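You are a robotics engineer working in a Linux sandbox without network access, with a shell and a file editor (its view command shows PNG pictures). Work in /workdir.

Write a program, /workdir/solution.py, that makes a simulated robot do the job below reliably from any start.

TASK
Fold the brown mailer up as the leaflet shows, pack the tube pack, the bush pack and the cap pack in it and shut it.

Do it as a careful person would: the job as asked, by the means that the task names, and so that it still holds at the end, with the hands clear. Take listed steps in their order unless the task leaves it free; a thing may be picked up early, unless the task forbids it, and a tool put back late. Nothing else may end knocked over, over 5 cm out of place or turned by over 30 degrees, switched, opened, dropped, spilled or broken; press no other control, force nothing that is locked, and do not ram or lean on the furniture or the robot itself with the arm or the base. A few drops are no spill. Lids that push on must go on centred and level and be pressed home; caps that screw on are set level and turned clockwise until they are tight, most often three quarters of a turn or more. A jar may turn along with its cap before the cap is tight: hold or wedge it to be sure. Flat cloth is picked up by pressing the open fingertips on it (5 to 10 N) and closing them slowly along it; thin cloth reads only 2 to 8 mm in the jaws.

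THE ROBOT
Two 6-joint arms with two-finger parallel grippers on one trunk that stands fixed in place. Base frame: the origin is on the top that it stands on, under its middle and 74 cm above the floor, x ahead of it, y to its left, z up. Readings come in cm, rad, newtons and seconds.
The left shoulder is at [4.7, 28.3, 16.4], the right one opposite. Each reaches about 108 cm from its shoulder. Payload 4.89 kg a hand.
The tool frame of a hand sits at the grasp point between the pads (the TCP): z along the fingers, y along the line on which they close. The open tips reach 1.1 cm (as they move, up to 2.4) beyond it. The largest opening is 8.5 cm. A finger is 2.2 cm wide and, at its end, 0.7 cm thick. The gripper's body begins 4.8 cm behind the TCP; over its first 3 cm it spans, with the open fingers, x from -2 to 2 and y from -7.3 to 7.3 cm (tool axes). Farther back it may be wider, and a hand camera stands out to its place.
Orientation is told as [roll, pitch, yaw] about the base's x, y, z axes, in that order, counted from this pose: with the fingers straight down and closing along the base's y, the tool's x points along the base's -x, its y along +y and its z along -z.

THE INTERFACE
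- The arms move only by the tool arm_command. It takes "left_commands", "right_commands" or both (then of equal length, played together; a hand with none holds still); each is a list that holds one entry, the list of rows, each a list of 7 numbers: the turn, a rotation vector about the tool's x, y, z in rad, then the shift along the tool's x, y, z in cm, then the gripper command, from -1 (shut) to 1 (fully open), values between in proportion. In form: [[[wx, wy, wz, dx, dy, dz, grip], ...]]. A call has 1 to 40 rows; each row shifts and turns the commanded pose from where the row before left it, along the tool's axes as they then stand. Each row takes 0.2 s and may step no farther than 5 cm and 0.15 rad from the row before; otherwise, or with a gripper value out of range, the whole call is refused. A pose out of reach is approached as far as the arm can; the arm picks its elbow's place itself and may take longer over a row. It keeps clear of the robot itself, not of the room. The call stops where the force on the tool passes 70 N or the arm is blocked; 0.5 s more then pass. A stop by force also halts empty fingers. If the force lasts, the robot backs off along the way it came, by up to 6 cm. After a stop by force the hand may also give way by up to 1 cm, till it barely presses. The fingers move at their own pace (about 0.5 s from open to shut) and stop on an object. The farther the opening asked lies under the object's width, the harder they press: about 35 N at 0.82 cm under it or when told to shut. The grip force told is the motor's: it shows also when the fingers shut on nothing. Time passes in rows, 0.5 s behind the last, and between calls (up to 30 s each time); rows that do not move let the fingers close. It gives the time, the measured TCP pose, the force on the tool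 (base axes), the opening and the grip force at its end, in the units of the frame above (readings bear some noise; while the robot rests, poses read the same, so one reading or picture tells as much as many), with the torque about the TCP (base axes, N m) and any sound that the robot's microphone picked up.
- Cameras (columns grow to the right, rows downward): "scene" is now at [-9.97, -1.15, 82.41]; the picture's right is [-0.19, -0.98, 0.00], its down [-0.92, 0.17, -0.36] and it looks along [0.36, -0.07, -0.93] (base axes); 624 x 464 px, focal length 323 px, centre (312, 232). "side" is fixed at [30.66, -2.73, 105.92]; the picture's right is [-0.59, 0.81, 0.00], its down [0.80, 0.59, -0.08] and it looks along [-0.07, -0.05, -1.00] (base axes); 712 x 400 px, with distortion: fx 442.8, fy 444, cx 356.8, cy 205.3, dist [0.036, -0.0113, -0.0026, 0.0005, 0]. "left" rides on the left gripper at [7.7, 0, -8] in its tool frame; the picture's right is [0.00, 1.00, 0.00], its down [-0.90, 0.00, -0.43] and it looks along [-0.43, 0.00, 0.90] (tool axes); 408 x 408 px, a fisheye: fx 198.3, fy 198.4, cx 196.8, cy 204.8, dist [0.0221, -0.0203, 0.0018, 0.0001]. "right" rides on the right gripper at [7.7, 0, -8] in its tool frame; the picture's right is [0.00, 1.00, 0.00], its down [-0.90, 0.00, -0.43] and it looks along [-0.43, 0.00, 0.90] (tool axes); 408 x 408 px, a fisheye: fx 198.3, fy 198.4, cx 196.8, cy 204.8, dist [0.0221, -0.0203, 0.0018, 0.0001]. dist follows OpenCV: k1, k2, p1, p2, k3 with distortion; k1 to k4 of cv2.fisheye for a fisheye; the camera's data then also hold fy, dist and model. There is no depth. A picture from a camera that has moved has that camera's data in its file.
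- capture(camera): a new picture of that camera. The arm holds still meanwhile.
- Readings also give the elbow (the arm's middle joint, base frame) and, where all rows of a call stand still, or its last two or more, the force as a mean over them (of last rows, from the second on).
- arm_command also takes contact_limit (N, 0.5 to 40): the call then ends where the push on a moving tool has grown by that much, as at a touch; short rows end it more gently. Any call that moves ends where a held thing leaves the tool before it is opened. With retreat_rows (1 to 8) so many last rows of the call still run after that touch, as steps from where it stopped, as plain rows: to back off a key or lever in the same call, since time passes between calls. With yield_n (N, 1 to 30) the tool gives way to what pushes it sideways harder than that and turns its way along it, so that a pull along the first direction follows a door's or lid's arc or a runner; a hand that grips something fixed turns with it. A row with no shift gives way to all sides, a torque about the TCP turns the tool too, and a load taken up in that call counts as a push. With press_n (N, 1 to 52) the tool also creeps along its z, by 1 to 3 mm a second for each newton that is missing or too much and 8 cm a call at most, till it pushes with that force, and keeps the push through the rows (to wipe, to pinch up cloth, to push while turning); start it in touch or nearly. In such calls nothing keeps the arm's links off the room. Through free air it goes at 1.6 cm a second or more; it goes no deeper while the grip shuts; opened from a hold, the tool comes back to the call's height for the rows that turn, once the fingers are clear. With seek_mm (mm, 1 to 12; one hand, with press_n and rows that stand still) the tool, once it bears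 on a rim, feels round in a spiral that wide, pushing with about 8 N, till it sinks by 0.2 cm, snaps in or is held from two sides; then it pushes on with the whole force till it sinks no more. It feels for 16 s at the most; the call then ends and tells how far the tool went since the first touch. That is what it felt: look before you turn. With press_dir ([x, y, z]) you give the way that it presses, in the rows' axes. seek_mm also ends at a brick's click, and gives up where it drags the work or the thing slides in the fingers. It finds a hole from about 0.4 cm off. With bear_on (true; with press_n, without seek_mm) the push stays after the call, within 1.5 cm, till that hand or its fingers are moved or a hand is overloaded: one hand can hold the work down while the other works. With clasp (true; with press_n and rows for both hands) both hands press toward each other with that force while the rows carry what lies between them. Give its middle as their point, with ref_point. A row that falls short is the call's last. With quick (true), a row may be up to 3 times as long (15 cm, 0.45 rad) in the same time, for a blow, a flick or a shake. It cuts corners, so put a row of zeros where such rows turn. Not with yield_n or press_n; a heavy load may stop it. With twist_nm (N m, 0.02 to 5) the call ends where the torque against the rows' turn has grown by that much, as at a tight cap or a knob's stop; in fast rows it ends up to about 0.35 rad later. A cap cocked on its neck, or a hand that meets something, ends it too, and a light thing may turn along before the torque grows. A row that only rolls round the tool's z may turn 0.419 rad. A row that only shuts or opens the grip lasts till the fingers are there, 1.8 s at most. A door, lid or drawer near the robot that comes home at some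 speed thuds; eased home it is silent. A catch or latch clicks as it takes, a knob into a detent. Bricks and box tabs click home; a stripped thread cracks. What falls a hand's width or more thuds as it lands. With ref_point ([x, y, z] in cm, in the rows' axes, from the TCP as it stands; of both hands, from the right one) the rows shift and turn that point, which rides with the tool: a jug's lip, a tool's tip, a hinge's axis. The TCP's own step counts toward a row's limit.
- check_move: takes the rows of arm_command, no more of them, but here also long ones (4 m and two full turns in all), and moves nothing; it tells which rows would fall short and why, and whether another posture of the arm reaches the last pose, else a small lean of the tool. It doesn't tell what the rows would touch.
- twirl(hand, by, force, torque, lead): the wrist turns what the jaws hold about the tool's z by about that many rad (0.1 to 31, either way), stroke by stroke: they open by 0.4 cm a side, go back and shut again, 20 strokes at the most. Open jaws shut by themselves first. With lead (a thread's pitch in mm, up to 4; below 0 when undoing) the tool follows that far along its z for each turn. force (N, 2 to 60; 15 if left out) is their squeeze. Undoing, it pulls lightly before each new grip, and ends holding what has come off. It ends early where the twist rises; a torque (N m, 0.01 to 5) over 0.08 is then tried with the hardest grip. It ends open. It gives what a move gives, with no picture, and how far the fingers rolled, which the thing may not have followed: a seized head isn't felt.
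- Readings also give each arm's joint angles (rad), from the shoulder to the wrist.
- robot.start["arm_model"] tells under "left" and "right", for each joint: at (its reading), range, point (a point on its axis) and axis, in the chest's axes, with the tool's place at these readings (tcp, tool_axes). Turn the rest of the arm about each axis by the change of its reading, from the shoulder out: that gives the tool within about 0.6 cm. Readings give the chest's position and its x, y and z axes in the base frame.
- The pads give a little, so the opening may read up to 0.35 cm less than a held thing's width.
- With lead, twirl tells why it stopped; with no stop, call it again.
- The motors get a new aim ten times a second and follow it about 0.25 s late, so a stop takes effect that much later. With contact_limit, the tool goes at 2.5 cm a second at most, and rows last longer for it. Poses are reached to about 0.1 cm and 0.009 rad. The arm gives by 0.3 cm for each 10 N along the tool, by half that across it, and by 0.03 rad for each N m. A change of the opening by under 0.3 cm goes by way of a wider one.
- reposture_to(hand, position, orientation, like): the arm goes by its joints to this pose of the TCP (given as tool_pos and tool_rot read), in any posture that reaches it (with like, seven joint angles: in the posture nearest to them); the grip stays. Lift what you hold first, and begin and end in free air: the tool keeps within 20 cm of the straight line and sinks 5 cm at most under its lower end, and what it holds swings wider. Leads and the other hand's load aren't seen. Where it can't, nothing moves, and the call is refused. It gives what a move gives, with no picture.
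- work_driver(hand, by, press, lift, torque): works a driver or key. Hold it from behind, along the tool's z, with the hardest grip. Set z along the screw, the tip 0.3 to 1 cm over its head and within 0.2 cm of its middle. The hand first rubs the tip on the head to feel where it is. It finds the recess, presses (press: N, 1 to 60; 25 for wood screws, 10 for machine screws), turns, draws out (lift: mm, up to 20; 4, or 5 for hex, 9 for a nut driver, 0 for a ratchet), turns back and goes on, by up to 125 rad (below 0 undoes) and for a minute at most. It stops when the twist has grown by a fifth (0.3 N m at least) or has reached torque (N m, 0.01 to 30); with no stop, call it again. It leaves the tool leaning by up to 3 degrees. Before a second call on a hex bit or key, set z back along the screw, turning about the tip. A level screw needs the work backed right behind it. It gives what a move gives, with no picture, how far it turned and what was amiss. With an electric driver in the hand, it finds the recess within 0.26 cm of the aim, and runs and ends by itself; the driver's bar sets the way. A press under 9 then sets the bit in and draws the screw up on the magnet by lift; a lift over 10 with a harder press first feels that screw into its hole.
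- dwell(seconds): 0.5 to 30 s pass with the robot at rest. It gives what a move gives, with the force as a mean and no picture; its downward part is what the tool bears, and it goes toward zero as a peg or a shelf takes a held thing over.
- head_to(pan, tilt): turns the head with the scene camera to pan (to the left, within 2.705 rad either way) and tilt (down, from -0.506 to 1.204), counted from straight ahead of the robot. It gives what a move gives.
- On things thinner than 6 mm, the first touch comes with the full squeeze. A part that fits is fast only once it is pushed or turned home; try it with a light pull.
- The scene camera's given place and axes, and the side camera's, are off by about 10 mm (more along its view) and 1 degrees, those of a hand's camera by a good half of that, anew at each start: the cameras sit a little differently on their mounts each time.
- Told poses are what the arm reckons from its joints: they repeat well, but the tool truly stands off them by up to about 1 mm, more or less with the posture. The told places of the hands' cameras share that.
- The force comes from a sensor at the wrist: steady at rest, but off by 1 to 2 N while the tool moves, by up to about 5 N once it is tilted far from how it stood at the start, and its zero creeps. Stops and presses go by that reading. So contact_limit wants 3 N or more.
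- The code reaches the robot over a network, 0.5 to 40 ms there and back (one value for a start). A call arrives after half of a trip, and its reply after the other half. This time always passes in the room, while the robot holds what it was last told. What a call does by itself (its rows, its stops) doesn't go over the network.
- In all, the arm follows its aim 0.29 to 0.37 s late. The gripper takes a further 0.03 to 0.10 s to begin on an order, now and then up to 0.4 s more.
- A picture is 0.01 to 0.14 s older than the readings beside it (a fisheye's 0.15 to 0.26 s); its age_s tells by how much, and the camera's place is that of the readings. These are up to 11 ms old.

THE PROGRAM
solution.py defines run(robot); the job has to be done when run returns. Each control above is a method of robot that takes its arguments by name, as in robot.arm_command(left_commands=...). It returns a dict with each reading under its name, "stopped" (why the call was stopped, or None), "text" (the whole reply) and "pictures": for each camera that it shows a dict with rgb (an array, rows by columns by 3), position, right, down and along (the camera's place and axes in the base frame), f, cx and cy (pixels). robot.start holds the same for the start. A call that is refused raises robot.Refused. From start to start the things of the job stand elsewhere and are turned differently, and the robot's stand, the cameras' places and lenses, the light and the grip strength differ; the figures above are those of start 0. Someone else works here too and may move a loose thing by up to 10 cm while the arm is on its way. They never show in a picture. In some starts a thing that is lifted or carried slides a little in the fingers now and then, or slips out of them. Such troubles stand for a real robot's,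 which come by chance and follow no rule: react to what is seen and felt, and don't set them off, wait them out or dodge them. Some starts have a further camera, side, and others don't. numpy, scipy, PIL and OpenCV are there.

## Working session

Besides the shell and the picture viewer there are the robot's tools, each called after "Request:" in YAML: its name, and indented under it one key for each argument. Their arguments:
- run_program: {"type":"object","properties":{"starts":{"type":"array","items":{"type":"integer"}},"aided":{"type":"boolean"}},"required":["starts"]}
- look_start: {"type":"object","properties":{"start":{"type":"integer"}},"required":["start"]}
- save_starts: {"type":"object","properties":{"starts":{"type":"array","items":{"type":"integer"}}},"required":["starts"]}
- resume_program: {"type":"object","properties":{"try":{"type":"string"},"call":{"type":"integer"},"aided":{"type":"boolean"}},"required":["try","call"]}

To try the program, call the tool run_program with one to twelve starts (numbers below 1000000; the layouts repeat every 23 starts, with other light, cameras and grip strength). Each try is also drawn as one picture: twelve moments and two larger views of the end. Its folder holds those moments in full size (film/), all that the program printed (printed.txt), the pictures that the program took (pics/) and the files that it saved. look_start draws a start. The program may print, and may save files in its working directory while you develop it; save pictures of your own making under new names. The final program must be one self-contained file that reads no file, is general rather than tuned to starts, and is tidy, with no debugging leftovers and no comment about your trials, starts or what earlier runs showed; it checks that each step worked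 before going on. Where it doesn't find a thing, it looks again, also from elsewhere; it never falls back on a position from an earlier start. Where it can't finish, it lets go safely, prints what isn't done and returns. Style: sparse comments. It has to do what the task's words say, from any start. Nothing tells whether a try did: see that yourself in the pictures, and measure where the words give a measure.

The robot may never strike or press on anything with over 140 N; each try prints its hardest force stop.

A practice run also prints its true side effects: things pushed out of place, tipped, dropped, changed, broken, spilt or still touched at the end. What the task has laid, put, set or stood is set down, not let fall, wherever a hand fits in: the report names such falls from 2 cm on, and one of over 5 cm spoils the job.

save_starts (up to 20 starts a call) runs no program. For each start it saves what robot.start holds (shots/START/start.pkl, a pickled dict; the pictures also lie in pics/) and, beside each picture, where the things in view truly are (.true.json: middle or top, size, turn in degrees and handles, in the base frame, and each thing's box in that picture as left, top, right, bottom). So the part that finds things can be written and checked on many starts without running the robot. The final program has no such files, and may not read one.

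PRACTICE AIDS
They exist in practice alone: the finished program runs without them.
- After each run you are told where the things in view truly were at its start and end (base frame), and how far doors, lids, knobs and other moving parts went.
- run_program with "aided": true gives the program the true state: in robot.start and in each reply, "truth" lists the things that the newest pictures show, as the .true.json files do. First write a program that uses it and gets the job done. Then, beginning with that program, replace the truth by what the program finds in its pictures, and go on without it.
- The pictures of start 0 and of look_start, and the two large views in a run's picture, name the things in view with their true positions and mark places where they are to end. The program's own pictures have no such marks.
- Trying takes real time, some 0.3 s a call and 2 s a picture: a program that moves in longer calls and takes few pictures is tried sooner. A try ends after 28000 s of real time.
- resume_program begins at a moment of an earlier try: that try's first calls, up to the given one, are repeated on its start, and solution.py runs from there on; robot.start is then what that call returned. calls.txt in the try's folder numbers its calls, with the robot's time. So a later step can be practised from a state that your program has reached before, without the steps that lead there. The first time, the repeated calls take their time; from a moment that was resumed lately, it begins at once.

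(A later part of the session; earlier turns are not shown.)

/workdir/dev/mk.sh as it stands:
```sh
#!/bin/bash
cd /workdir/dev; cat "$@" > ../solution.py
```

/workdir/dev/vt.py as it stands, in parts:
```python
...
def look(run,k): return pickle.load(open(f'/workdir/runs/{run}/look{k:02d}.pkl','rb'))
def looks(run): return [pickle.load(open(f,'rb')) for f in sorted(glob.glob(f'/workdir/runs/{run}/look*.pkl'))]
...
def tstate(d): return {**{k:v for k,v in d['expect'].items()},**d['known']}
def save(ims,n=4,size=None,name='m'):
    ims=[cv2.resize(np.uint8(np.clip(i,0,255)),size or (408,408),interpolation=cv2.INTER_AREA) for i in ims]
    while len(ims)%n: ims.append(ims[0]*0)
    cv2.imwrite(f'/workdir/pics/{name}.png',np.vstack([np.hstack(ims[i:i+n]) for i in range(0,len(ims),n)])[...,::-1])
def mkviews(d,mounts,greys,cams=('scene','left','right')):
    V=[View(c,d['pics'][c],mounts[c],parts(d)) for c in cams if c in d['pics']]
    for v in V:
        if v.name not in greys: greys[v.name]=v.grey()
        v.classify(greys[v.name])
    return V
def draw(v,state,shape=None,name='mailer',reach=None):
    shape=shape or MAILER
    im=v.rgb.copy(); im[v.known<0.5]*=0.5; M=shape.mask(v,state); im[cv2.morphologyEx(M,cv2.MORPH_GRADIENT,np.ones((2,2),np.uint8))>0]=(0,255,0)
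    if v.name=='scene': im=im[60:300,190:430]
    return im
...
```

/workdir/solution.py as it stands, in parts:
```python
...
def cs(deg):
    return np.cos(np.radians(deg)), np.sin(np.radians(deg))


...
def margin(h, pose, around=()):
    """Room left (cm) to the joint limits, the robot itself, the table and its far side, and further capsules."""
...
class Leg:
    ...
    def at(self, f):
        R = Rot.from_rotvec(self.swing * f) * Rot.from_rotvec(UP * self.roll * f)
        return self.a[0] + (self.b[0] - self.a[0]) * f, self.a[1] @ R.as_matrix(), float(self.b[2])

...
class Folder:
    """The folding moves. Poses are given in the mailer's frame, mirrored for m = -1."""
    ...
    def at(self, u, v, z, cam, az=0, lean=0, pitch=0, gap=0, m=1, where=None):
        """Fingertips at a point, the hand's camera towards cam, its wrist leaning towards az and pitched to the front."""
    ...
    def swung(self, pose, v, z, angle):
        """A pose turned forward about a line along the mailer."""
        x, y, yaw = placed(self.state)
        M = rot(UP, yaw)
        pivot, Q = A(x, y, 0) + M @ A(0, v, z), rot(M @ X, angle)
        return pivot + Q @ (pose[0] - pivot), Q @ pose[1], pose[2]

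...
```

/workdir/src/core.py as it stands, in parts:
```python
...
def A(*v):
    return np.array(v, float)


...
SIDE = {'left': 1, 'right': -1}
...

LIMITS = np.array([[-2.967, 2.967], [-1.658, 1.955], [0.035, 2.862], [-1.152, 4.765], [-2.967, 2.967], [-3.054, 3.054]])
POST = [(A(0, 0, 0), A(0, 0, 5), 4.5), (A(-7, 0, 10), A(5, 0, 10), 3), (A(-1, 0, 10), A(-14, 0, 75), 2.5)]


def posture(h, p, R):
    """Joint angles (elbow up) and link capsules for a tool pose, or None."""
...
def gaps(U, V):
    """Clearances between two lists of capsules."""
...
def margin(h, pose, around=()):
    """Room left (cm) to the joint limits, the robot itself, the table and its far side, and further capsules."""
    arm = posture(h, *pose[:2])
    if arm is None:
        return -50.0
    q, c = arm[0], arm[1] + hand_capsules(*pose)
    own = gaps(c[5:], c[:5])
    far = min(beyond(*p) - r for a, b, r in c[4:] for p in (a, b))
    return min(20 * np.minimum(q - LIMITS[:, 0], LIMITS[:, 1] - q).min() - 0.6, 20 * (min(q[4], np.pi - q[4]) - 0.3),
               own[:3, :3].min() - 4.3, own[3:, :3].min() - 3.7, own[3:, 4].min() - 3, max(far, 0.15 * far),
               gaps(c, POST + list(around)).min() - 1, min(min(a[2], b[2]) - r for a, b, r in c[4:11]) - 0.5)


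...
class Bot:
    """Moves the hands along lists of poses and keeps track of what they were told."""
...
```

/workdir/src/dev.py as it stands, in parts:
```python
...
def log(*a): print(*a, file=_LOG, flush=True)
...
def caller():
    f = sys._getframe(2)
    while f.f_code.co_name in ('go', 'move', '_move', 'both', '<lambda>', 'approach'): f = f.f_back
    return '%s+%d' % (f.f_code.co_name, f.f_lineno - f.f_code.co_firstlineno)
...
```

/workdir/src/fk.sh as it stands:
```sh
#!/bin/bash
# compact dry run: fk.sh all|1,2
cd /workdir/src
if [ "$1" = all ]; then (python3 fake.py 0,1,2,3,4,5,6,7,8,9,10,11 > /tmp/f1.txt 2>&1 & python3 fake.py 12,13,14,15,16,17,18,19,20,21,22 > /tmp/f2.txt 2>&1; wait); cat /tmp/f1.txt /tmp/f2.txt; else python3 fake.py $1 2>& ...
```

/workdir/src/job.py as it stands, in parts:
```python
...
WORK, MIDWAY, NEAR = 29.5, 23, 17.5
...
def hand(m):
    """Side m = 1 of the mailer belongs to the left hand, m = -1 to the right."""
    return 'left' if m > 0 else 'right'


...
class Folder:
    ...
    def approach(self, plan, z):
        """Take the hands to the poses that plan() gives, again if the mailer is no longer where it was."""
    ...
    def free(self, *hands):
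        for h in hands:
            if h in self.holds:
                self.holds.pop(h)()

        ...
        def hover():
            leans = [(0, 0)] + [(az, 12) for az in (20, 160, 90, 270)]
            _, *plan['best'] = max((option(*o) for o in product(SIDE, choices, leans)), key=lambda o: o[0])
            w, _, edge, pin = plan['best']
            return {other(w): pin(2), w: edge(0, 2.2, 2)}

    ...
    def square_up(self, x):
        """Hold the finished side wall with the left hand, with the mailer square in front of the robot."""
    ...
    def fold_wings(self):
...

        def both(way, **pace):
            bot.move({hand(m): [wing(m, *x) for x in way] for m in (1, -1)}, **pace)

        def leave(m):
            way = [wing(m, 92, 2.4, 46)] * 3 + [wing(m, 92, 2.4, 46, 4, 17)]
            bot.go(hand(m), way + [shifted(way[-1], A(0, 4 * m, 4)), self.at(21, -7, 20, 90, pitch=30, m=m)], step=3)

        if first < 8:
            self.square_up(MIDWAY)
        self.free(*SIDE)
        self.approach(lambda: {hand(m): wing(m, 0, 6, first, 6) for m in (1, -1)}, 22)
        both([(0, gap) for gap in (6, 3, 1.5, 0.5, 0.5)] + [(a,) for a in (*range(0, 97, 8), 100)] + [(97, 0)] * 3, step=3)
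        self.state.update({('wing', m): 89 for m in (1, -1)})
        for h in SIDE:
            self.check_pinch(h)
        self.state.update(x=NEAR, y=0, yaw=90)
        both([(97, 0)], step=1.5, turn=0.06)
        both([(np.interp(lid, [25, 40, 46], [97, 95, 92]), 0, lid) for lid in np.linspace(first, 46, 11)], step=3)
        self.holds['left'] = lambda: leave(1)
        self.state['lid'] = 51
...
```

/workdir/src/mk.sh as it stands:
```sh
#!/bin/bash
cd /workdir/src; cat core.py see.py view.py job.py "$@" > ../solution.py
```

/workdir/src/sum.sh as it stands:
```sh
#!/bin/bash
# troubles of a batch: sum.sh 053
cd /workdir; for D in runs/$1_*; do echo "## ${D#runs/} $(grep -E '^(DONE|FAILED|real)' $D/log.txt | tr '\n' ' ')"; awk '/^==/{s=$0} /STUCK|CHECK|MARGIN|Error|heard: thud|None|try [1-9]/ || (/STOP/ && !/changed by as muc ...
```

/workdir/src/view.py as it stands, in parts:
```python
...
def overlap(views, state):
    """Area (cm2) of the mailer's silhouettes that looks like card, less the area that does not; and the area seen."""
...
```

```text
truly, at the end (base frame, cm): brown mailer middle [18.1, -0.1, 0.2], turned 89.0 degrees; tube pack middle [14.0, -0.1, 1.2], turned -91.0 degrees; brown mailer inside top [17.7, -0.1, 0.3], turned 89.0 degrees; bush pack middle [19.3, 4.4, 1.2], turned -88.0 degrees; cap pack middle [19.2, -4.6, 1.2], turned 88.0 degrees; brown mailer right wall top middle [18.2, 9.9, 6.7], turned to 82.2 degrees (shut 90.0, open 0.0); brown mailer left wall top middle [17.9, -10.1, 6.7], turned to 86.5 degrees (shut 90.0, open 0.0); brown mailer left front ear middle [21.5, -10.1, 3.5], turned to 89.5 degrees (shut 90.0, open 0.0); brown mailer right front ear middle [21.8, 9.9, 3.5], turned to 89.5 degrees (shut 90.0, open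 0.0); brown mailer right outer wall middle [18.2, 10.3, 3.4], turned to 89.6 degrees (shut 90.0, open 0.0); brown mailer left outer wall middle [17.9, -10.4, 3.4], turned to 89.5 degrees (shut 90.0, open 0.0); brown mailer right inner wall middle [18.2, 9.6, 3.5], turned to 97.1 degrees (shut 90.0, open 0.0); brown mailer left inner wall middle [17.9, -9.7, 3.5], turned to 92.8 degrees (shut 90.0, open 0.0); brown mailer right lid wing middle [17.7, 9.2, 4.2], turned to 89.0 degrees (shut 90.0, open 0.0); brown mailer left lid wing middle [17.4, -9.3, 4.2], turned to 89.0 degrees (shut 90.0, open 0.0); brown mailer right back ear middle [14.7, 10.0, 3.4], turned to 89.5 degrees (shut 90.0, open 0.0)
truly, parts that move: brown mailer left front ear turns from 90 (shut) to 0 (open) degrees: -0 at the start, -21.4 to 151.8 on the way, 89.5 at the end; brown mailer left inner wall turns from 90 (shut) to 0 (open) degrees: 0 at the start, -0.1 to 144.7 on the way, 92.8 at the end; brown mailer left wall top turns from 90 (shut) to 0 (open) degrees: 0 at the start, -0.3 to 89.5 on the way, 86.5 at the end; brown mailer left outer wall turns from 90 (shut) to 0 (open) degrees: -0 at the start, -0 to 91.2 on the way, 89.5 at the end; brown mailer front wall turns from 90 (shut) to 0 (open) degrees: 0 at the start, -18 to 145.8 on the way, 84 at the end; brown mailer right front ear turns from 90 (shut) to 0 (open) degrees: -0 at the start, -21.4 to 148.2 on the way, 89.5 at the end; brown mailer left back ear turns from 90 (shut) to 0 (open) degrees: 0 at the start, 0 to 132.4 on the way, 89.5 at the end; brown mailer right outer wall turns from 90 (shut) to 0 (open) degrees: -0 at the start, -2.1 to 90.4 on the way, 89.6 at the end

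start 245: the program ran to its end; ended at 590 s after 346 calls; force stops 0; side effects: mailer leaflet is still touched; picture: runs/059_start245/film.png
truly, at the start (base frame, cm): brown mailer middle [28.3, -13.7, 0.2], turned 80.0 degrees; tube pack middle [26.8, -53.5, 0.9], turned -148.0 degrees; brown mailer inside top [27.9, -13.6, 0.3], turned 80.0 degrees; bush pack middle [14.6, 21.4, 0.9], turned -62.0 degrees; cap pack middle [30.8, 17.7, 0.9], turned 155.0 degrees; brown mailer left front ear middle [35.1, -27.6, 0.2], turned to -0.0 degrees (shut 90.0, open 0.0); brown mailer right front ear middle [39.3, -2.7, 0.2], turned to -0.0 degrees (shut 90.0, open 0.0); brown mailer left inner wall middle [24.8, -34.1, 0.2], turned to 0.0 degrees (shut 90.0, open 0.0); brown mailer left wall top middle [25.4, -30.6, 0.2], turned to 0.0 degrees (shut 90.0, open 0.0); brown mailer right inner wall middle [31.7, 6.7, 0.2], turned to 0.0 degrees (shut 90.0, open 0.0); brown mailer left outer wall middle [26.0, -27.1, 0.2], turned to -0.0 degrees (shut 90.0, open 0.0); brown mailer right wall top middle [31.1, 3.3, 0.2], turned to 0.0 degrees (shut 90.0, open 0.0); brown mailer right outer wall middle [30.5, -0.3, 0.2], turned to -0.0 degrees (shut 90.0, open 0.0); brown mailer front wall middle [37.3, -15.2, 0.2], turned to 0.0 degrees (shut 90.0, open 0.0)
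truly, at the end (base frame, cm): brown mailer middle [22.9, 0.0, 0.2], turned 90.0 degrees; tube pack middle [18.9, -0.1, 1.2], turned 91.0 degrees; brown mailer inside top [22.5, 0.0, 0.3], turned 90.0 degrees; bush pack middle [23.7, 4.2, 1.2], turned -90.0 degrees; cap pack middle [24.0, -4.5, 1.2], turned 90.0 degrees; brown mailer left lid wing middle [15.9, -11.6, 12.4], turned to 0.5 degrees (shut 90.0, open 0.0); brown mailer tuck flap middle [17.9, 0.0, 19.7], turned to 60.9 degrees (shut 90.0, open 0.0); brown mailer right lid wing middle [15.9, 11.6, 12.4], turned to -0.1 degrees (shut 90.0, open 0.0); brown mailer left wall top middle [22.9, -10.0, 6.7], turned to 88.7 degrees (shut 90.0, open 0.0); brown mailer lid middle [15.9, 0.0, 12.4], turned to 1.4 degrees (shut 90.0, open 0.0); brown mailer left back ear middle [19.3, -10.0, 3.5], turned to 89.5 degrees (shut 90.0, open 0.0); brown mailer left outer wall middle [22.9, -10.4, 3.4], turned to 89.5 degrees (shut 90.0, open 0.0); brown mailer left inner wall middle [22.9, -9.7, 3.5], turned to 90.7 degrees (shut 90.0, open 0.0); brown mailer left front ear middle [26.5, -10.0, 3.5], turned to 89.5 degrees (shut 90.0, open 0.0); brown mailer right wall top middle [22.9, 10.0, 6.7], turned to 82.8 degrees (shut 90.0, open 0.0); brown mailer back wall middle [16.7, 0.0, 3.4], turned to 84.3 degrees (shut 90.0, open 0.0)
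truly, parts that move: brown mailer left front ear turns from 90 (shut) to 0 (open) degrees: -0 at the start, -22 to 151.5 on the way, 89.5 at the end; brown mailer right front ear turns from 90 (shut) to 0 (open) degrees: -0 at the start, -22 to 148.1 on the way, 89.5 at the end; brown mailer left inner wall turns from 90 (shut) to 0 (open) degrees: 0 at the start, 0 to 143.6 on the way, 90.7 at the end; brown mailer left wall top turns from 90 (shut) to 0 (open) degrees: 0 at the start, -0.3 to 89.8 on the way, 88.7 at the end; brown mailer right inner wall turns from 90 (shut) to 0 (open) degrees: 0 at the start, 0 to 142.9 on the way, 96.5 at the end; brown mailer left outer wall turns from 90 (shut) to 0 (open) degrees: -0 at the start, -0 to 90.4 on the way, 89.5 at the end; brown mailer right wall top turns from 90 (shut) to 0 (open) degrees: 0 at the start, -0.2 to 89.7 on the way, 82.8 at the end; brown mailer right outer wall turns from 90 (shut) to 0 (open) degrees: -0 at the start, -1 to 90.5 on the way, 89.6 at the end

start 248: the program ran to its end; ended at 733 s after 408 calls; force stops 0; side effects: none; picture: runs/059_start248/film.png
truly, at the start (base frame, cm): brown mailer middle [15.3, 12.6, 0.2], turned -89.0 degrees; tube pack middle [24.0, 43.8, 0.9], turned 179.0 degrees; brown mailer inside top [15.7, 12.6, 0.3], turned -89.0 degrees; bush pack middle [19.2, -30.7, 0.9], turned 74.0 degrees; cap pack middle [31.7, -16.2, 0.9], turned 1.0 degrees; leaflet middle [59.3, 13.3, 13.3], turned -90.0 degrees; brown mailer tuck flap middle [42.1, 13.2, 0.2], turned to -0.0 degrees (shut 90.0, open 0.0); brown mailer right lid wing middle [33.8, 1.4, 0.2], turned to 0.0 degrees (shut 90.0, open 0.0); brown mailer left lid wing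 middle [33.3, 24.6, 0.2], turned to 0.0 degrees (shut 90.0, open 0.0); brown mailer lid middle [33.5, 13.0, 0.2], turned to -0.0 degrees (shut 90.0, open 0.0); bench bin middle [63.5, 61.0, 3.0], turned -87.0 degrees; brown mailer right back ear middle [24.6, 0.2, 0.2], turned to 0.0 degrees (shut 90.0, open 0.0); supply carton middle [63.5, -41.0, 5.0], turned -94.0 degrees; brown mailer left back ear middle [24.1, 25.4, 0.2], turned to 0.0 degrees (shut 90.0, open 0.0); brown mailer back wall middle [24.5, 12.8, 0.2], turned to -0.0 degrees (shut 90.0, open 0.0)
truly, at the end (base frame, cm): brown mailer middle [18.0, 0.0, 0.2], turned 89.0 degrees; tube pack middle [14.4, 0.2, 1.2], turned -90.0 degrees; brown mailer inside top [17.6, 0.0, 0.3], turned 89.0 degrees; cap pack middle [19.2, 4.5, 1.2], turned -90.0 degrees; leaflet middle [59.3, 13.3, 13.3], turned -90.0 degrees; brown mailer right wall top middle [18.2, 10.0, 6.7], turned to 86.5 degrees (shut 90.0, open 0.0); brown mailer left wall top middle [17.8, -10.1, 6.7], turned to 89.2 degrees (shut 90.0, open 0.0); supply carton middle [63.5, -41.0, 5.0], turned -94.0 degrees; brown mailer left front ear middle [21.4, -10.1, 3.5], turned to 89.5 degrees (shut 90.0, open 0.0); brown mailer right front ear middle [21.8, 9.9, 3.5], turned to 89.5 degrees (shut 90.0, open 0.0); brown mailer right outer wall middle [18.2, 10.3, 3.4], turned to 89.5 degrees (shut 90.0, open 0.0); brown mailer left outer wall middle [17.8, -10.4, 3.4], turned to 89.5 degrees (shut 90.0, open 0.0); brown mailer right inner wall middle [18.2, 9.6, 3.5], turned to 93.0 degrees (shut 90.0, open 0.0); brown mailer left inner wall middle [17.8, -9.7, 3.5], turned to 90.2 degrees (shut 90.0, open 0.0); brown mailer right lid wing middle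 [17.7, 9.2, 4.1], turned to 88.9 degrees (shut 90.0, open 0.0); brown mailer left lid wing middle [17.3, -9.3, 4.1], turned to 89.0 degrees (shut 90.0, open 0.0)
truly, parts that move: brown mailer tuck flap turns from 90 (shut) to 0 (open) degrees: -0 at the start, -0 to 109 on the way, 84.3 at the end; brown mailer right lid wing turns from 90 (shut) to 0 (open) degrees: 0 at the start, -0.1 to 96.7 on the way, 88.9 at the end; brown mailer left lid wing turns from 90 (shut) to 0 (open) degrees: 0 at the start, 0 to 98.8 on the way, 89 at the end; brown mailer lid turns from 90 (shut) to 0 (open) degrees: -0 at the start, -0.1 to 94.6 on the way, 94.6 at the end; brown mailer right back ear turns from 90 (shut) to 0 (open) degrees: 0 at the start, -0.2 to 126.9 on the way, 89.5 at the end; brown mailer left back ear turns from 90 (shut) to 0 (open) degrees: 0 at the start, 0 to 132.1 on the way, 89.5 at the end; brown mailer back wall turns from 90 (shut) to 0 (open) degrees: -0 at the start, -0.1 to 137.2 on the way, 86.8 at the end; brown mailer right inner wall turns from 90 (shut) to 0 (open) degrees: 0 at the start, 0 to 142.1 on the way, 93 at the end
```

```bash
cd /workdir/src; ./sum.sh 059 9 | cut -c1-140
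```

```text
## 059_start232 DONE t=652 real 1121 
      MARGIN survey+5 left 0 15 -0.1 [65.4 40.1 26.8]
  == pack the cap pack try 1 #302 t=522
## 059_start234 DONE t=615 real 1063 
## 059_start236 DONE t=642 real 1147 
  == pack the tube pack try 1 #226 t=387
  == pack the cap pack try 1 #304 t=509
## 059_start238 DONE t=711 real 1226 
  == pack the tube pack try 0 #224 t=398
      CHECK right hand would fall short: row 10, 11 (row 10: the arm would meet the robot's body; short by 7.5 cm
      CHECK left hand would fall short: row 11 (row 11: the arm would meet the robot's body; short by 1.5 cm and 
      MARGIN carry+21 right 4 5 0.0 [ 22.6 -36.7   4.4]
      MARGIN carry+22 right 5 6 -0.7 [ 22.7 -38.5   2.7]
      MARGIN carry+26 right 0 6 -0.1 [ 22.6 -38.1   3.2]
      MARGIN carry+29 right 0 2 -0.1 [ 22.6 -38.1   3.2]
      MARGIN carry+29 right 2 9 0.0 [ 24.  -36.5   5.3]
  == pack the tube pack try 1 #256 t=444
## 059_start239 DONE t=754 real 1248 
## 059_start240 DONE t=691 real 1142 
  == pack the bush pack try 1 #252 t=462
  == pack the cap pack try 0 #274 t=491
      STUCK the cap pack is not in the jaws
  == pack the cap pack try 1 #290 t=525
      find cap 33 None None
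## 059_start241 DONE t=779 real 1295 
      MARGIN survey+5 left 0 16 -0.4 [58.7 46.8 24.6]
  == move the cap pack aside try 0 #11 t=10
      STUCK the cap pack is not in the jaws
  == move the cap pack aside try 1 #28 t=46
  == pack the tube pack try 0 #251 t=439
      MARGIN carry+29 right 5 6 0.3 [ 25.  -32.    5.3]
      STUCK the tube pack is not in the jaws
      MARGIN withdraw+3 right 0 6 0.3 [ 25.  -32.    5.3]
  == pack the tube pack try 1 #271 t=468
## 059_start242 DONE t=630 real 1111 
      MARGIN survey+5 left 0 15 -0.1 [62.8 43.  26.8]
## 059_start243 DONE t=642 real 1093 
  == pack the cap pack try 0 #277 t=486
      STUCK the mailer is not seen as expected
      MARGIN withdraw+3 right 5 6 -50.0 [32.8 43.  18.4]
  == pack the cap pack try 1 #290 t=508
## 059_start244 DONE t=625 real 1158 
  == pack the tube pack try 0 #197 t=350
      plan tube 20,-38,114 None 0.6s
      find tube 25 None None
  == pack the tube pack try 1 #217 t=376
  == pack the cap pack try 0 #270 t=460
      MARGIN lower+4 left 6 7 0.2 [31.8 25.1  2.5]
      find cap 33 None None
  == pack the cap pack try 1 #296 t=496
## 059_start245 FAILED fold the wings in and shut the lid real 1007 
      MARGIN survey+5 right 0 14 -0.1 [ 53.2 -48.9  25.3]
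  == raise the front wall try 0 #37 t=46
      MARGIN lift+6 right 2 3 -0.2 [ 43.4 -10.2   3.1]
      MARGIN lift+7 right 10 23 -0.3 [ 43.4 -10.2   2.3]
      MARGIN lift+14 right 0 24 -0.1 [ 42.1 -10.    2.3]
  == fold the wings in and shut the lid try 0 #321 t=548
      STOP stopped in row 25 (right hand): the arm was blocked (upper arm on something outside); the 
      STUCK a hand was blocked
      STOP stopped in row 5 (right hand): the arm was blocked (upper arm on something outside); the c
## 059_start248 DONE t=733 real 1212 
```

```bash
cd /workdir/src; awk '/== fold the tuck/,0' ../runs/059_start245/log.txt | cut -c1-150 | head -40; ls ../runs/059_start245/film
```

```text
== fold the tuck flap try 0 #300 t=516
#301 park+6 l r   
#302 square_up+4 l   
#306 look 34 q0.84 err 0.09,-0.11,-0.2   
#307 square_up+5 l   
#308 hold_wall+1 l op0.96   
#309 square_up+10 l op0.96 @23.0,0.0,90   
#313 look 35 q0.84 err 0.03,-0.09,0.2   
#314 fold_tuck+8 r   
#315 fold_tuck+9 r F0,4,10 op0.33 TU=110   
#317 fold_tuck+11 r TU=61   
#321 look 36 q0.87 err -0.00,-0.20,-0.2  ?TU=60 
== fold the wings in and shut the lid try 0 #321 t=548
#322 withdraw+3 l T+=84   
   STOP stopped in row 25 (right hand): the arm was blocked (upper arm on something outside); the 
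   STUCK a hand was blocked
#323 fold_wings+19 l r   
#324 withdraw+3 l   
   STOP stopped in row 5 (right hand): the arm was blocked (upper arm on something outside); the c
   STUCK a hand was blocked
#325 withdraw+3 r   
   STOP stopped in row 4 (right hand): the arm was blocked (upper arm on something outside); the c
   STUCK a hand was blocked
#326 withdraw+3 r op8.28   
#327 withdraw+3 r op8.28   
#328 park+6 l r op8.28   
#332 look 37 q0.77 err 0.07,-0.00,0.1  ?LI=-1 ?W+=0 ?W-=-1 
== fold the wings in and shut the lid try 3 #332 t=567
#333 park+6 l r op8.28   
#334 square_up+4 l   
#338 look 38 q0.85 err 0.11,-0.02,0.0   
#339 square_up+5 l e-0.1,0.2,-0.1   
#340 hold_wall+1 l op0.96 I+=96   
#341 withdraw+3 l   
   STOP stopped in row 15 (right hand): the arm was blocked (upper arm on something outside); the 
   STUCK a hand was blocked
#342 fold_wings+19 l r   
#343 withdraw+3 l   
   STOP stopped in row 5 (right hand): the arm was blocked (upper arm on something outside); the c
   STUCK a hand was blocked
00_0s.png
01_39s.png
02_71s.png
03_122s.png
04_177s.png
05_244s.png
06_319s.png
07_376s.png
08_433s.png
09_482s.png
10_531s.png
11_590s.png
```

View /workdir/runs/059_start245/film.png

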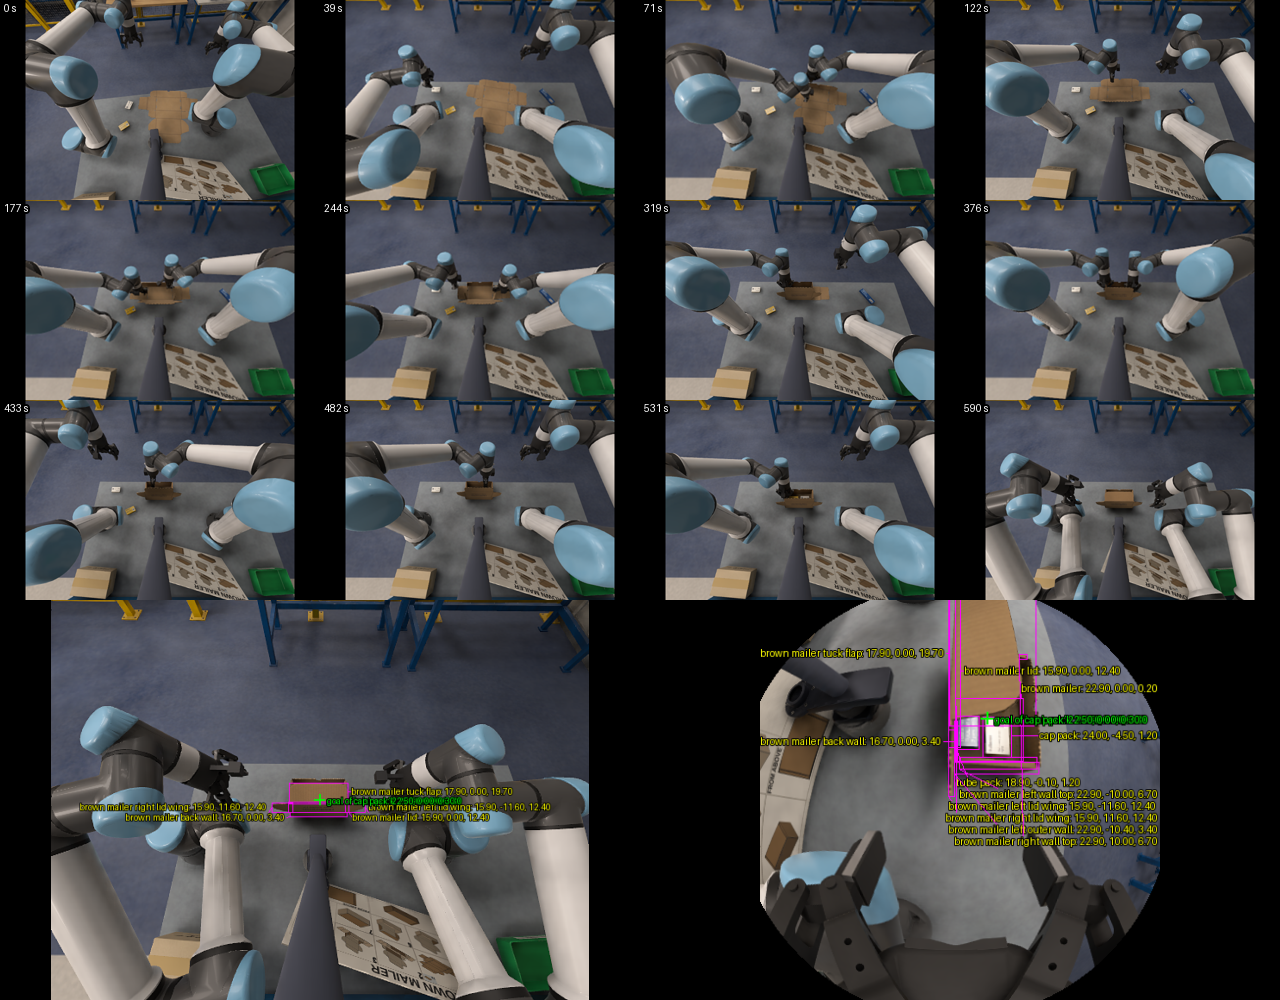

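```bash
cd /workdir/src; cat > x6.py <<'EOF'
_p2 = Bot.play
REAR = [(A(x, -55, 26.5), A(x, 55, 26.5), 0) for x in (-20, -27, -34)]
WORST = {}
def _rear(s, path, **kw):
    tag = caller()
    for h, P in path.items():
        for x in P:
            arm = posture(h, *x[:2])
            if arm:
                g = gaps(arm[1][2:5], REAR).min(0)
                if g.min() < 3 and g.min() < WORST.get((tag, h), (9,))[0]: WORST[tag, h] = round(g.min(), 1), np.round(g, 1).tolist(), round(np.degrees(arm[0][1])), np.round(x[0]).tolist()
    _p2(s, path, **kw)
Bot.play = _rear
_m2 = main
def main(robot):
    WORST.clear(); _m2(robot)
    for k, v in WORST.items(): log('REAR', *k, *v)
EOF
./mk.sh dev.py x1.py x6.py; (python3 fake.py 0,1,2,3,4,5,6,7,8,9,10,11 > /tmp/f1.txt 2>&1 & python3 fake.py 12,13,14,15,16,17,18,19,20,21,22 > /tmp/f2.txt 2>&1; wait); cat /tmp/f1.txt /tmp/f2.txt | grep -E '^start|^REAR' | awk '/^start/{s=$2; next} {k=$2" "$3; n[k]++; if (!(k in w) || $4<w[k]) {w[k]=$4; l[k]=s": "$0}} END{for (k in l) print n[k], l[k]}' | sort -k6 -n
```

```text
23 0: REAR fold_wings+19 left -4.3 [-4.3, -1.4, 1.5] -66 [15.0, 17.0, 20.0]
23 0: REAR fold_wings+19 right -4.3 [-4.3, -1.4, 1.5] -66 [15.0, -17.0, 20.0]
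23 0: REAR fold_wings+20 left -4.3 [-4.3, -1.4, 1.5] -66 [15.0, 17.0, 20.0]
23 0: REAR fold_wings+20 right -4.3 [-4.3, -1.4, 1.5] -66 [15.0, -17.0, 20.0]
1 10: REAR carry+7 right 1.3 [1.3, 6.4, 11.5] -49 [13.0, -25.0, 30.0]
23 0: REAR fold_tuck+8 right 2.2 [2.2, 7.3, 12.3] -47 [15.0, -8.0, 27.0]
1 1: REAR carry+7 left 2.7 [2.7, 8.3, 13.8] -44 [17.0, 26.0, 30.0]
```

```bash
cd /workdir/src; ./mk.sh; cat > ../dev/k6.py <<'EOF'
exec(open('/workdir/solution.py').read())
F=Folder.__new__(Folder)
REAR = [(A(x, -55, 26.5), A(x, 55, 26.5), 0) for x in (-20, -27)]
def wing(m, a, gap=0.5, lid=-5, back=0, lean=25):
    out = 4 + 0.5 * back
    pose = F.at(9.2 + out * cs(a)[0], 6.45 - out * cs(a)[1], 13.25 + 0.9 * back, 180 - a, -a, lean, gap=gap, m=m)
    return F.swung(pose, 6.45, 6.65, lid)
for Xc,a,lid in ((29.5,0,-5),(31,0,-5),(27,0,-5),(17.5,45,16),(17.5,55,10),(17.5,45,8),(17.5,30,8),(17.5,0,8),(17.5,97,-5),(20,45,12)):
    F.state=dict(x=Xc,y=0,yaw=90); out=[]
    for back in (6,0):
        p=wing(1,a,6,lid,back); arm=posture('left',*p[:2]); out+=[np.round(gaps(arm[1][2:5],REAR).min(0),1),round(np.degrees(arm[0][1])),round(margin('left',p),1)]
    print(Xc,a,lid,*out)
EOF
python3 ../dev/k6.py
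```

```text
29.5 0 -5 [2.  6.3] -53 4.5 [ 5.7 11. ] -41 3.7
31 0 -5 [3.5 8.1] -49 5.5 [ 6.9 12.5] -38 4.0
27 0 -5 [-0.5  3.3] -58 2.8 [3.5 8.5] -46 3.2
17.5 45 16 [13.3 19.9] -20 7.0 [12.5 19.2] -19 5.8
17.5 55 10 [12.2 18.8] -20 8.7 [11.6 18.3] -19 7.3
17.5 45 8 [10.2 16.4] -28 6.0 [ 9.9 16.3] -26 5.4
17.5 30 8 [ 7.2 12.7] -39 2.8 [ 7.4 13.2] -35 3.2
17.5 0 8 [-1.8  1.7] -60 0.2 [0.5 5. ] -53 2.6
17.5 97 -5 [10.  16.9] -13 10.7 [ 9.9 16.8] -12 6.9
20 45 12 [13.1 19.7] -20 8.3 [12.5 19.2] -19 7.2
```

```bash
cd /workdir/src; python3 - <<'EOF'
s=open('core.py').read()
s=s.replace("""(A(-1, 0, 10), A(-14, 0, 75), 2.5)]
""","""(A(-1, 0, 10), A(-14, 0, 75), 2.5)]
BEHIND = [(A(x, -55, 26.5), A(x, 55, 26.5), -1) for x in (-20, -28)]
""")
s=s.replace("gaps(c, POST + list(around))","gaps(c, POST + BEHIND + list(around))")
s=s.replace("the table and its far side, and further capsules","the table, a leaflet at either side of it, and further capsules")
open('core.py','w').write(s)
s=open('job.py').read()
s=s.replace("""        if first < 8:
            self.square_up(MIDWAY)
        self.free(*SIDE)
        self.approach(lambda: {hand(m): wing(m, 0, 6, first, 6) for m in (1, -1)}, 22)
""","""        hover = lambda: {hand(m): wing(m, 0, 6, first, 5) for m in (1, -1)}
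        if min(margin(h, pose) for h, pose in hover().items()) < 2:
            self.square_up(WORK)
        self.free(*SIDE)
        self.approach(hover, 22)
""")
open('job.py','w').write(s)
EOF
F='^#[0-9]+ [a-z_]+\+[0-9]+( [lr]( op[0-9.]+)?)+ *$'; for n in 243 244; do echo "#### $n"; awk '/== pack the tube/,/== fold the tuck/' ../runs/059_start$n/log.txt | grep -v -E "$F" | cut -c1-130; done
```

```text
#### 243
== pack the tube pack try 0 #223 t=392
#224 withdraw+3 l T+=86   
   plan tube 32,-37,90 right c0 t15 a-4 goal[29.7, -0.1, 89.2] r0 [0, 0] gate[32.0, -44.0] 2.2s
#231 look 27 q0.88 err -0.09,0.06,0.1   
   find tube 27 31.9,-37.5,90 err 0.10,0.05,0.0 z0.9
   STOP stopped in row 15 (right hand): the force on the tool changed by as much as was asked; the
#246 look 28 q0.88 err -0.06,0.12,0.1   
   find tube 28 29.7,0.1,88 err -0.01,0.12,-0.5 z1.2
== push the tube pack to the back try 0 #246 t=432
#255 look 29 q0.89 err -0.11,0.12,0.1   
   find tube 29 25.6,0.1,88 err -0.01,0.02,-0.5 z1.2
== pack the bush pack try 0 #255 t=447
   plan bush 23,36,-3 right c180 t15 a0 goal[30.6, 4.4, 89.1] r0 [0, 1] gate[33.0, 24.0] 0.8s
#262 look 30 q0.61 err -0.03,0.15,0.3   
   find bush 30 23.2,35.8,-3 err -0.10,0.00,0.0 z0.9
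   STOP stopped in row 15 (right hand): the force on the tool changed by as much as was asked; the
#270 lower+4 r op4.19 @29.6,0.0,89   
#277 look 31 q0.87 err 0.05,0.04,-0.3   
   find tube 31 25.7,0.4,87 err -0.00,0.19,-1.0 z1.2
   find bush 31 30.7,4.7,88 err -0.05,0.04,-0.5 z1.2
== pack the cap pack try 0 #277 t=486
   plan cap 33,43,98 right c0 t0 a0 goal[30.7, -4.1, 87.7] r0 [0, 1] gate[33.0, 24.0] 0.2s
#284 look 32 q0.54 err 0.09,-0.01,-0.2   
   STUCK the mailer is not seen as expected
   MARGIN withdraw+3 right 5 6 -50.0 [32.8 43.  18.4]
#285 withdraw+3 r e-0.0,-0.3,-1.0   
#290 look 33 q0.83 err 0.04,0.01,-0.1   
== pack the cap pack try 1 #290 t=508
   plan cap 33,43,98 left c0 t15 a0 goal[30.7, -4.1, 87.9] r0 [0, 0] gate[33.0, 40.0] 0.3s
#297 look 34 q0.81 err 0.03,-0.09,0.1   
   find cap 34 33.0,43.1,93 err 0.05,0.05,0.0 z0.9
   STOP stopped in row 15 (left hand): the force on the tool changed by as much as was asked; the 
#306 release+2 l @29.9,0.1,89   
#312 look 35 q0.82 err 0.05,-0.01,-0.2   
   find tube 35 26.0,0.2,88 err 0.20,0.14,-0.5 z1.2
   find bush 35 30.9,4.5,90 err 0.05,-0.06,1.0 z1.2
   find cap 35 30.9,-4.1,88 err 0.15,0.09,0.5 z1.2
== fold the tuck flap try 0 #312 t=539
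#### 244
== pack the tube pack try 0 #197 t=350
   plan tube 20,-38,114 None 0.6s
#200 slide+22 r F1,2,3   
#204 look 24 q0.88 err -0.04,0.14,0.6   
   find tube 24 20.4,-38.1,114 err 0.10,0.20,0.0 z0.9
   STOP stopped in row 4 (right hand): the force on the tool changed by as much as was asked; the 
#206 slide+27 r F0,2,3   
#207 slide+29 r F-3,1,11   
#212 look 25 q0.88 err -0.06,0.14,0.5   
   find tube 25 None None
   find tube 25 27.7,-35.5,111 err 0.07,0.14,-1.0 z0.9
#217 look 26 q0.91 err -0.07,0.14,0.6   
== pack the tube pack try 1 #217 t=376
   plan tube 28,-35,111 right c180 t-15 a-4 goal[29.8, -0.1, 89.6] r0 [0, 0] gate[30.0, -42.0] 0.9s
#224 look 27 q0.89 err -0.12,0.14,0.1   
   find tube 27 27.6,-35.4,112 err 0.02,0.19,0.5 z0.9
   STOP stopped in row 15 (right hand): the force on the tool changed by as much as was asked; the
#239 look 28 q0.90 err 0.06,0.22,1.0   
   find tube 28 29.8,0.0,88 err 0.01,0.32,-1.5 z1.2
== push the tube pack to the back try 0 #239 t=408
#248 look 29 q0.90 err 0.09,0.24,1.0   
   find tube 29 25.8,-0.1,90 err 0.14,0.19,0.0 z1.2
== pack the bush pack try 0 #248 t=423
   plan bush 34,34,36 left c180 t15 a0 goal[30.7, 4.3, 90.0] r0 [0, 0] gate[36.0, 35.0] 0.5s
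#251 carry+7 l e-0.1,0.1,0.2   
#255 look 30 q0.86 err -0.07,0.13,1.0   
   find bush 30 33.6,34.0,36 err -0.10,0.15,0.0 z0.9
   STOP stopped in row 15 (left hand): the force on the tool changed by as much as was asked; the 
#264 release+2 l @29.8,-0.1,88   
#270 look 31 q0.89 err -0.02,0.19,-0.0   
   find tube 31 25.6,0.1,87 err -0.12,0.19,-1.0 z1.2
   find bush 31 30.9,4.4,90 err -0.12,0.24,0.0 z1.2
== pack the cap pack try 0 #270 t=460
   plan cap 9,24,128 left c0 t30 a0 goal[31.8, 24.0, 270.0] r0 [0, 0] gate[12.0, 20.0] 0.5s
#277 look 32 q0.87 err -0.07,0.09,0.1   
   find cap 32 8.9,24.8,128 err -0.05,0.35,0.5 z0.9
   MARGIN lower+4 left 6 7 0.2 [31.8 25.1  2.5]
   STOP stopped in row 6 (left hand): the force on the tool changed by as much as was asked; the c
#291 look 33 q0.88 err -0.03,0.12,-0.1   
   find cap 33 None None
   find cap 33 31.7,24.3,93 err -0.30,0.10,3.0 z0.9
#296 look 34 q0.85 err -0.02,0.15,-0.2   
== pack the cap pack try 1 #296 t=496
   plan cap 32,24,93 left c0 t15 a0 goal[30.7, -4.3, 87.8] r0 [0, 0] gate[32.0, 22.0] 0.2s
#303 look 35 q0.87 err -0.04,0.14,-0.3   
   find cap 35 31.9,24.5,90 err -0.10,0.30,0.0 z0.9
   STOP stopped in row 15 (left hand): the force on the tool changed by as much as was asked; the 
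#318 look 36 q0.82 err 0.05,0.15,0.4   
   find tube 36 25.8,-0.2,88 err -0.15,0.10,-0.5 z1.2
   find bush 36 31.0,4.3,92 err -0.15,0.20,0.5 z1.2
   find cap 36 30.8,-4.7,88 err -0.10,0.10,0.5 z1.2
== fold the tuck flap try 0 #318 t=526
```

```bash
cd /workdir/src; sed -i 's/\[0.035, 2.862\]/[0.3, 2.862]/' core.py; ./mk.sh dev.py x1.py; ./fk.sh all; cat ../dev/vt.py | head -30; cat ../runs/059_*/log.txt | grep -o 'look [0-9]* q[0-9.]*' | awk '{print substr($3,2,3)}' | sort | uniq -c; grep -H -E 'look [0-9]+ q0\.[0-6]' ../runs/059_*/log.txt | cut -c13-120
```

```text
 | 0: t=536 | 1: lift+7 right -0.3; t=496 | 2: t=534 | 3: t=514 | 4: t=512 | 5: t=557 | 6: t=528 | 7: t=528 | 8: t=564 | 9: t=614 | 10: lower+4 right -1.0; release+2 right -1.0; t=549 | 11: t=546 | 12: t=509 | 13: t=501 | 14: plan tube 20,-38,-66 None 0.7s; t=505 | 15: t=507 | 16: t=547 | 17: t=500 | 18: t=588 | 19: t=512 | 20: t=595 | 21: t=515 | 22: t=526 | 
import sys,pickle,glob,json,time
src='/workdir/src/'
exec(open(src+'core.py').read()+open(src+'see.py').read()+open(src+'view.py').read())
def look(run,k): return pickle.load(open(f'/workdir/runs/{run}/look{k:02d}.pkl','rb'))
def looks(run): return [pickle.load(open(f,'rb')) for f in sorted(glob.glob(f'/workdir/runs/{run}/look*.pkl'))]
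def parts(d): return POST+sum((capsules(h,d['poses'][h]) for h in SIDE),[])
def tstate(d): return {**{k:v for k,v in d['expect'].items()},**d['known']}
def save(ims,n=4,size=None,name='m'):
    ims=[cv2.resize(np.uint8(np.clip(i,0,255)),size or (408,408),interpolation=cv2.INTER_AREA) for i in ims]
    while len(ims)%n: ims.append(ims[0]*0)
    cv2.imwrite(f'/workdir/pics/{name}.png',np.vstack([np.hstack(ims[i:i+n]) for i in range(0,len(ims),n)])[...,::-1])
def mkviews(d,mounts,greys,cams=('scene','left','right')):
    V=[View(c,d['pics'][c],mounts[c],parts(d)) for c in cams if c in d['pics']]
    for v in V:
        if v.name not in greys: greys[v.name]=v.grey()
        v.classify(greys[v.name])
    return V
def draw(v,state,shape=None,name='mailer',reach=None):
    shape=shape or MAILER
    im=v.rgb.copy(); im[v.known<0.5]*=0.5; M=shape.mask(v,state); im[cv2.morphologyEx(M,cv2.MORPH_GRADIENT,np.ones((2,2),np.uint8))>0]=(0,255,0)
    if v.name=='scene': im=im[60:300,190:430]
    return im
def ortho(views,state,lim=(-26,26,-14,32),res=0.05,z=0.3,power=4):
    u,w=np.meshgrid(np.arange(lim[0],lim[1],res),np.arange(lim[3],lim[2],-res)); P=np.stack([u,w,u*0+z],-1)@rot(UP,state['yaw']).T+A(state['x'],state['y'],0)
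    acc=0;W=1e-30
    for v in views:
        q=v.project(P); d=np.linalg.norm(P-v.eye,axis=-1); k=sample(v.known,q)*(v.f[0]/d*(v.eye[2]/d))**power
        acc=acc+k[...,None]*sample(np.dstack([v.paint['mailer'],v.light]),q); W=W+k
    return acc/W[...,None]
RUNS=('043_start46','043_start49','043_start60','043_start65')
      1 0.5
      2 0.6
     11 0.7
    207 0.8
    293 0.9
start236/log.txt:#286 look 32 q0.68 err 0.31,0.08,0.1   
start243/log.txt:#262 look 30 q0.61 err -0.03,0.15,0.3   
start243/log.txt:#284 look 32 q0.54 err 0.09,-0.01,-0.2   
```

```bash
cd /workdir; cat > dev/k7.py <<'EOF'
exec(open('/workdir/dev/vt.py').read())
ims=[]
for run,k in (('059_start243',32),('059_start243',30),('059_start236',32)):
    d=look(run,k); V=mkviews(d,d['mounts'],d['greys']); s=d['expect']
    print(run,k,[np.round(overlap([v],s)).tolist() for v in V])
    if k==32 and '243' in run: ims=[draw(v,s) for v in V]
save(ims,3)
import os
S=[]
for run in sorted(glob.glob('/workdir/runs/059_*'))[::3]:
    for d in looks(os.path.basename(run))[4::2]:
        V=mkviews(d,d['mounts'],d['greys']); S.append(overlap(V,tstate(d))[1])
print(np.round(np.percentile(S,[0,5,10,25,50,100])))
EOF
python3 dev/k7.py
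```

```text
059_start243 32 [[29.0, 64.0], [71.0, 95.0], [0.0, 0.0]]
059_start243 30 [[83.0, 130.0], [50.0, 118.0], [95.0, 98.0]]
059_start236 32 [[140.0, 203.0], [80.0, 94.0], [0.0, 0.0]]
[ 441.  495.  588.  724.  905. 2276.]
```

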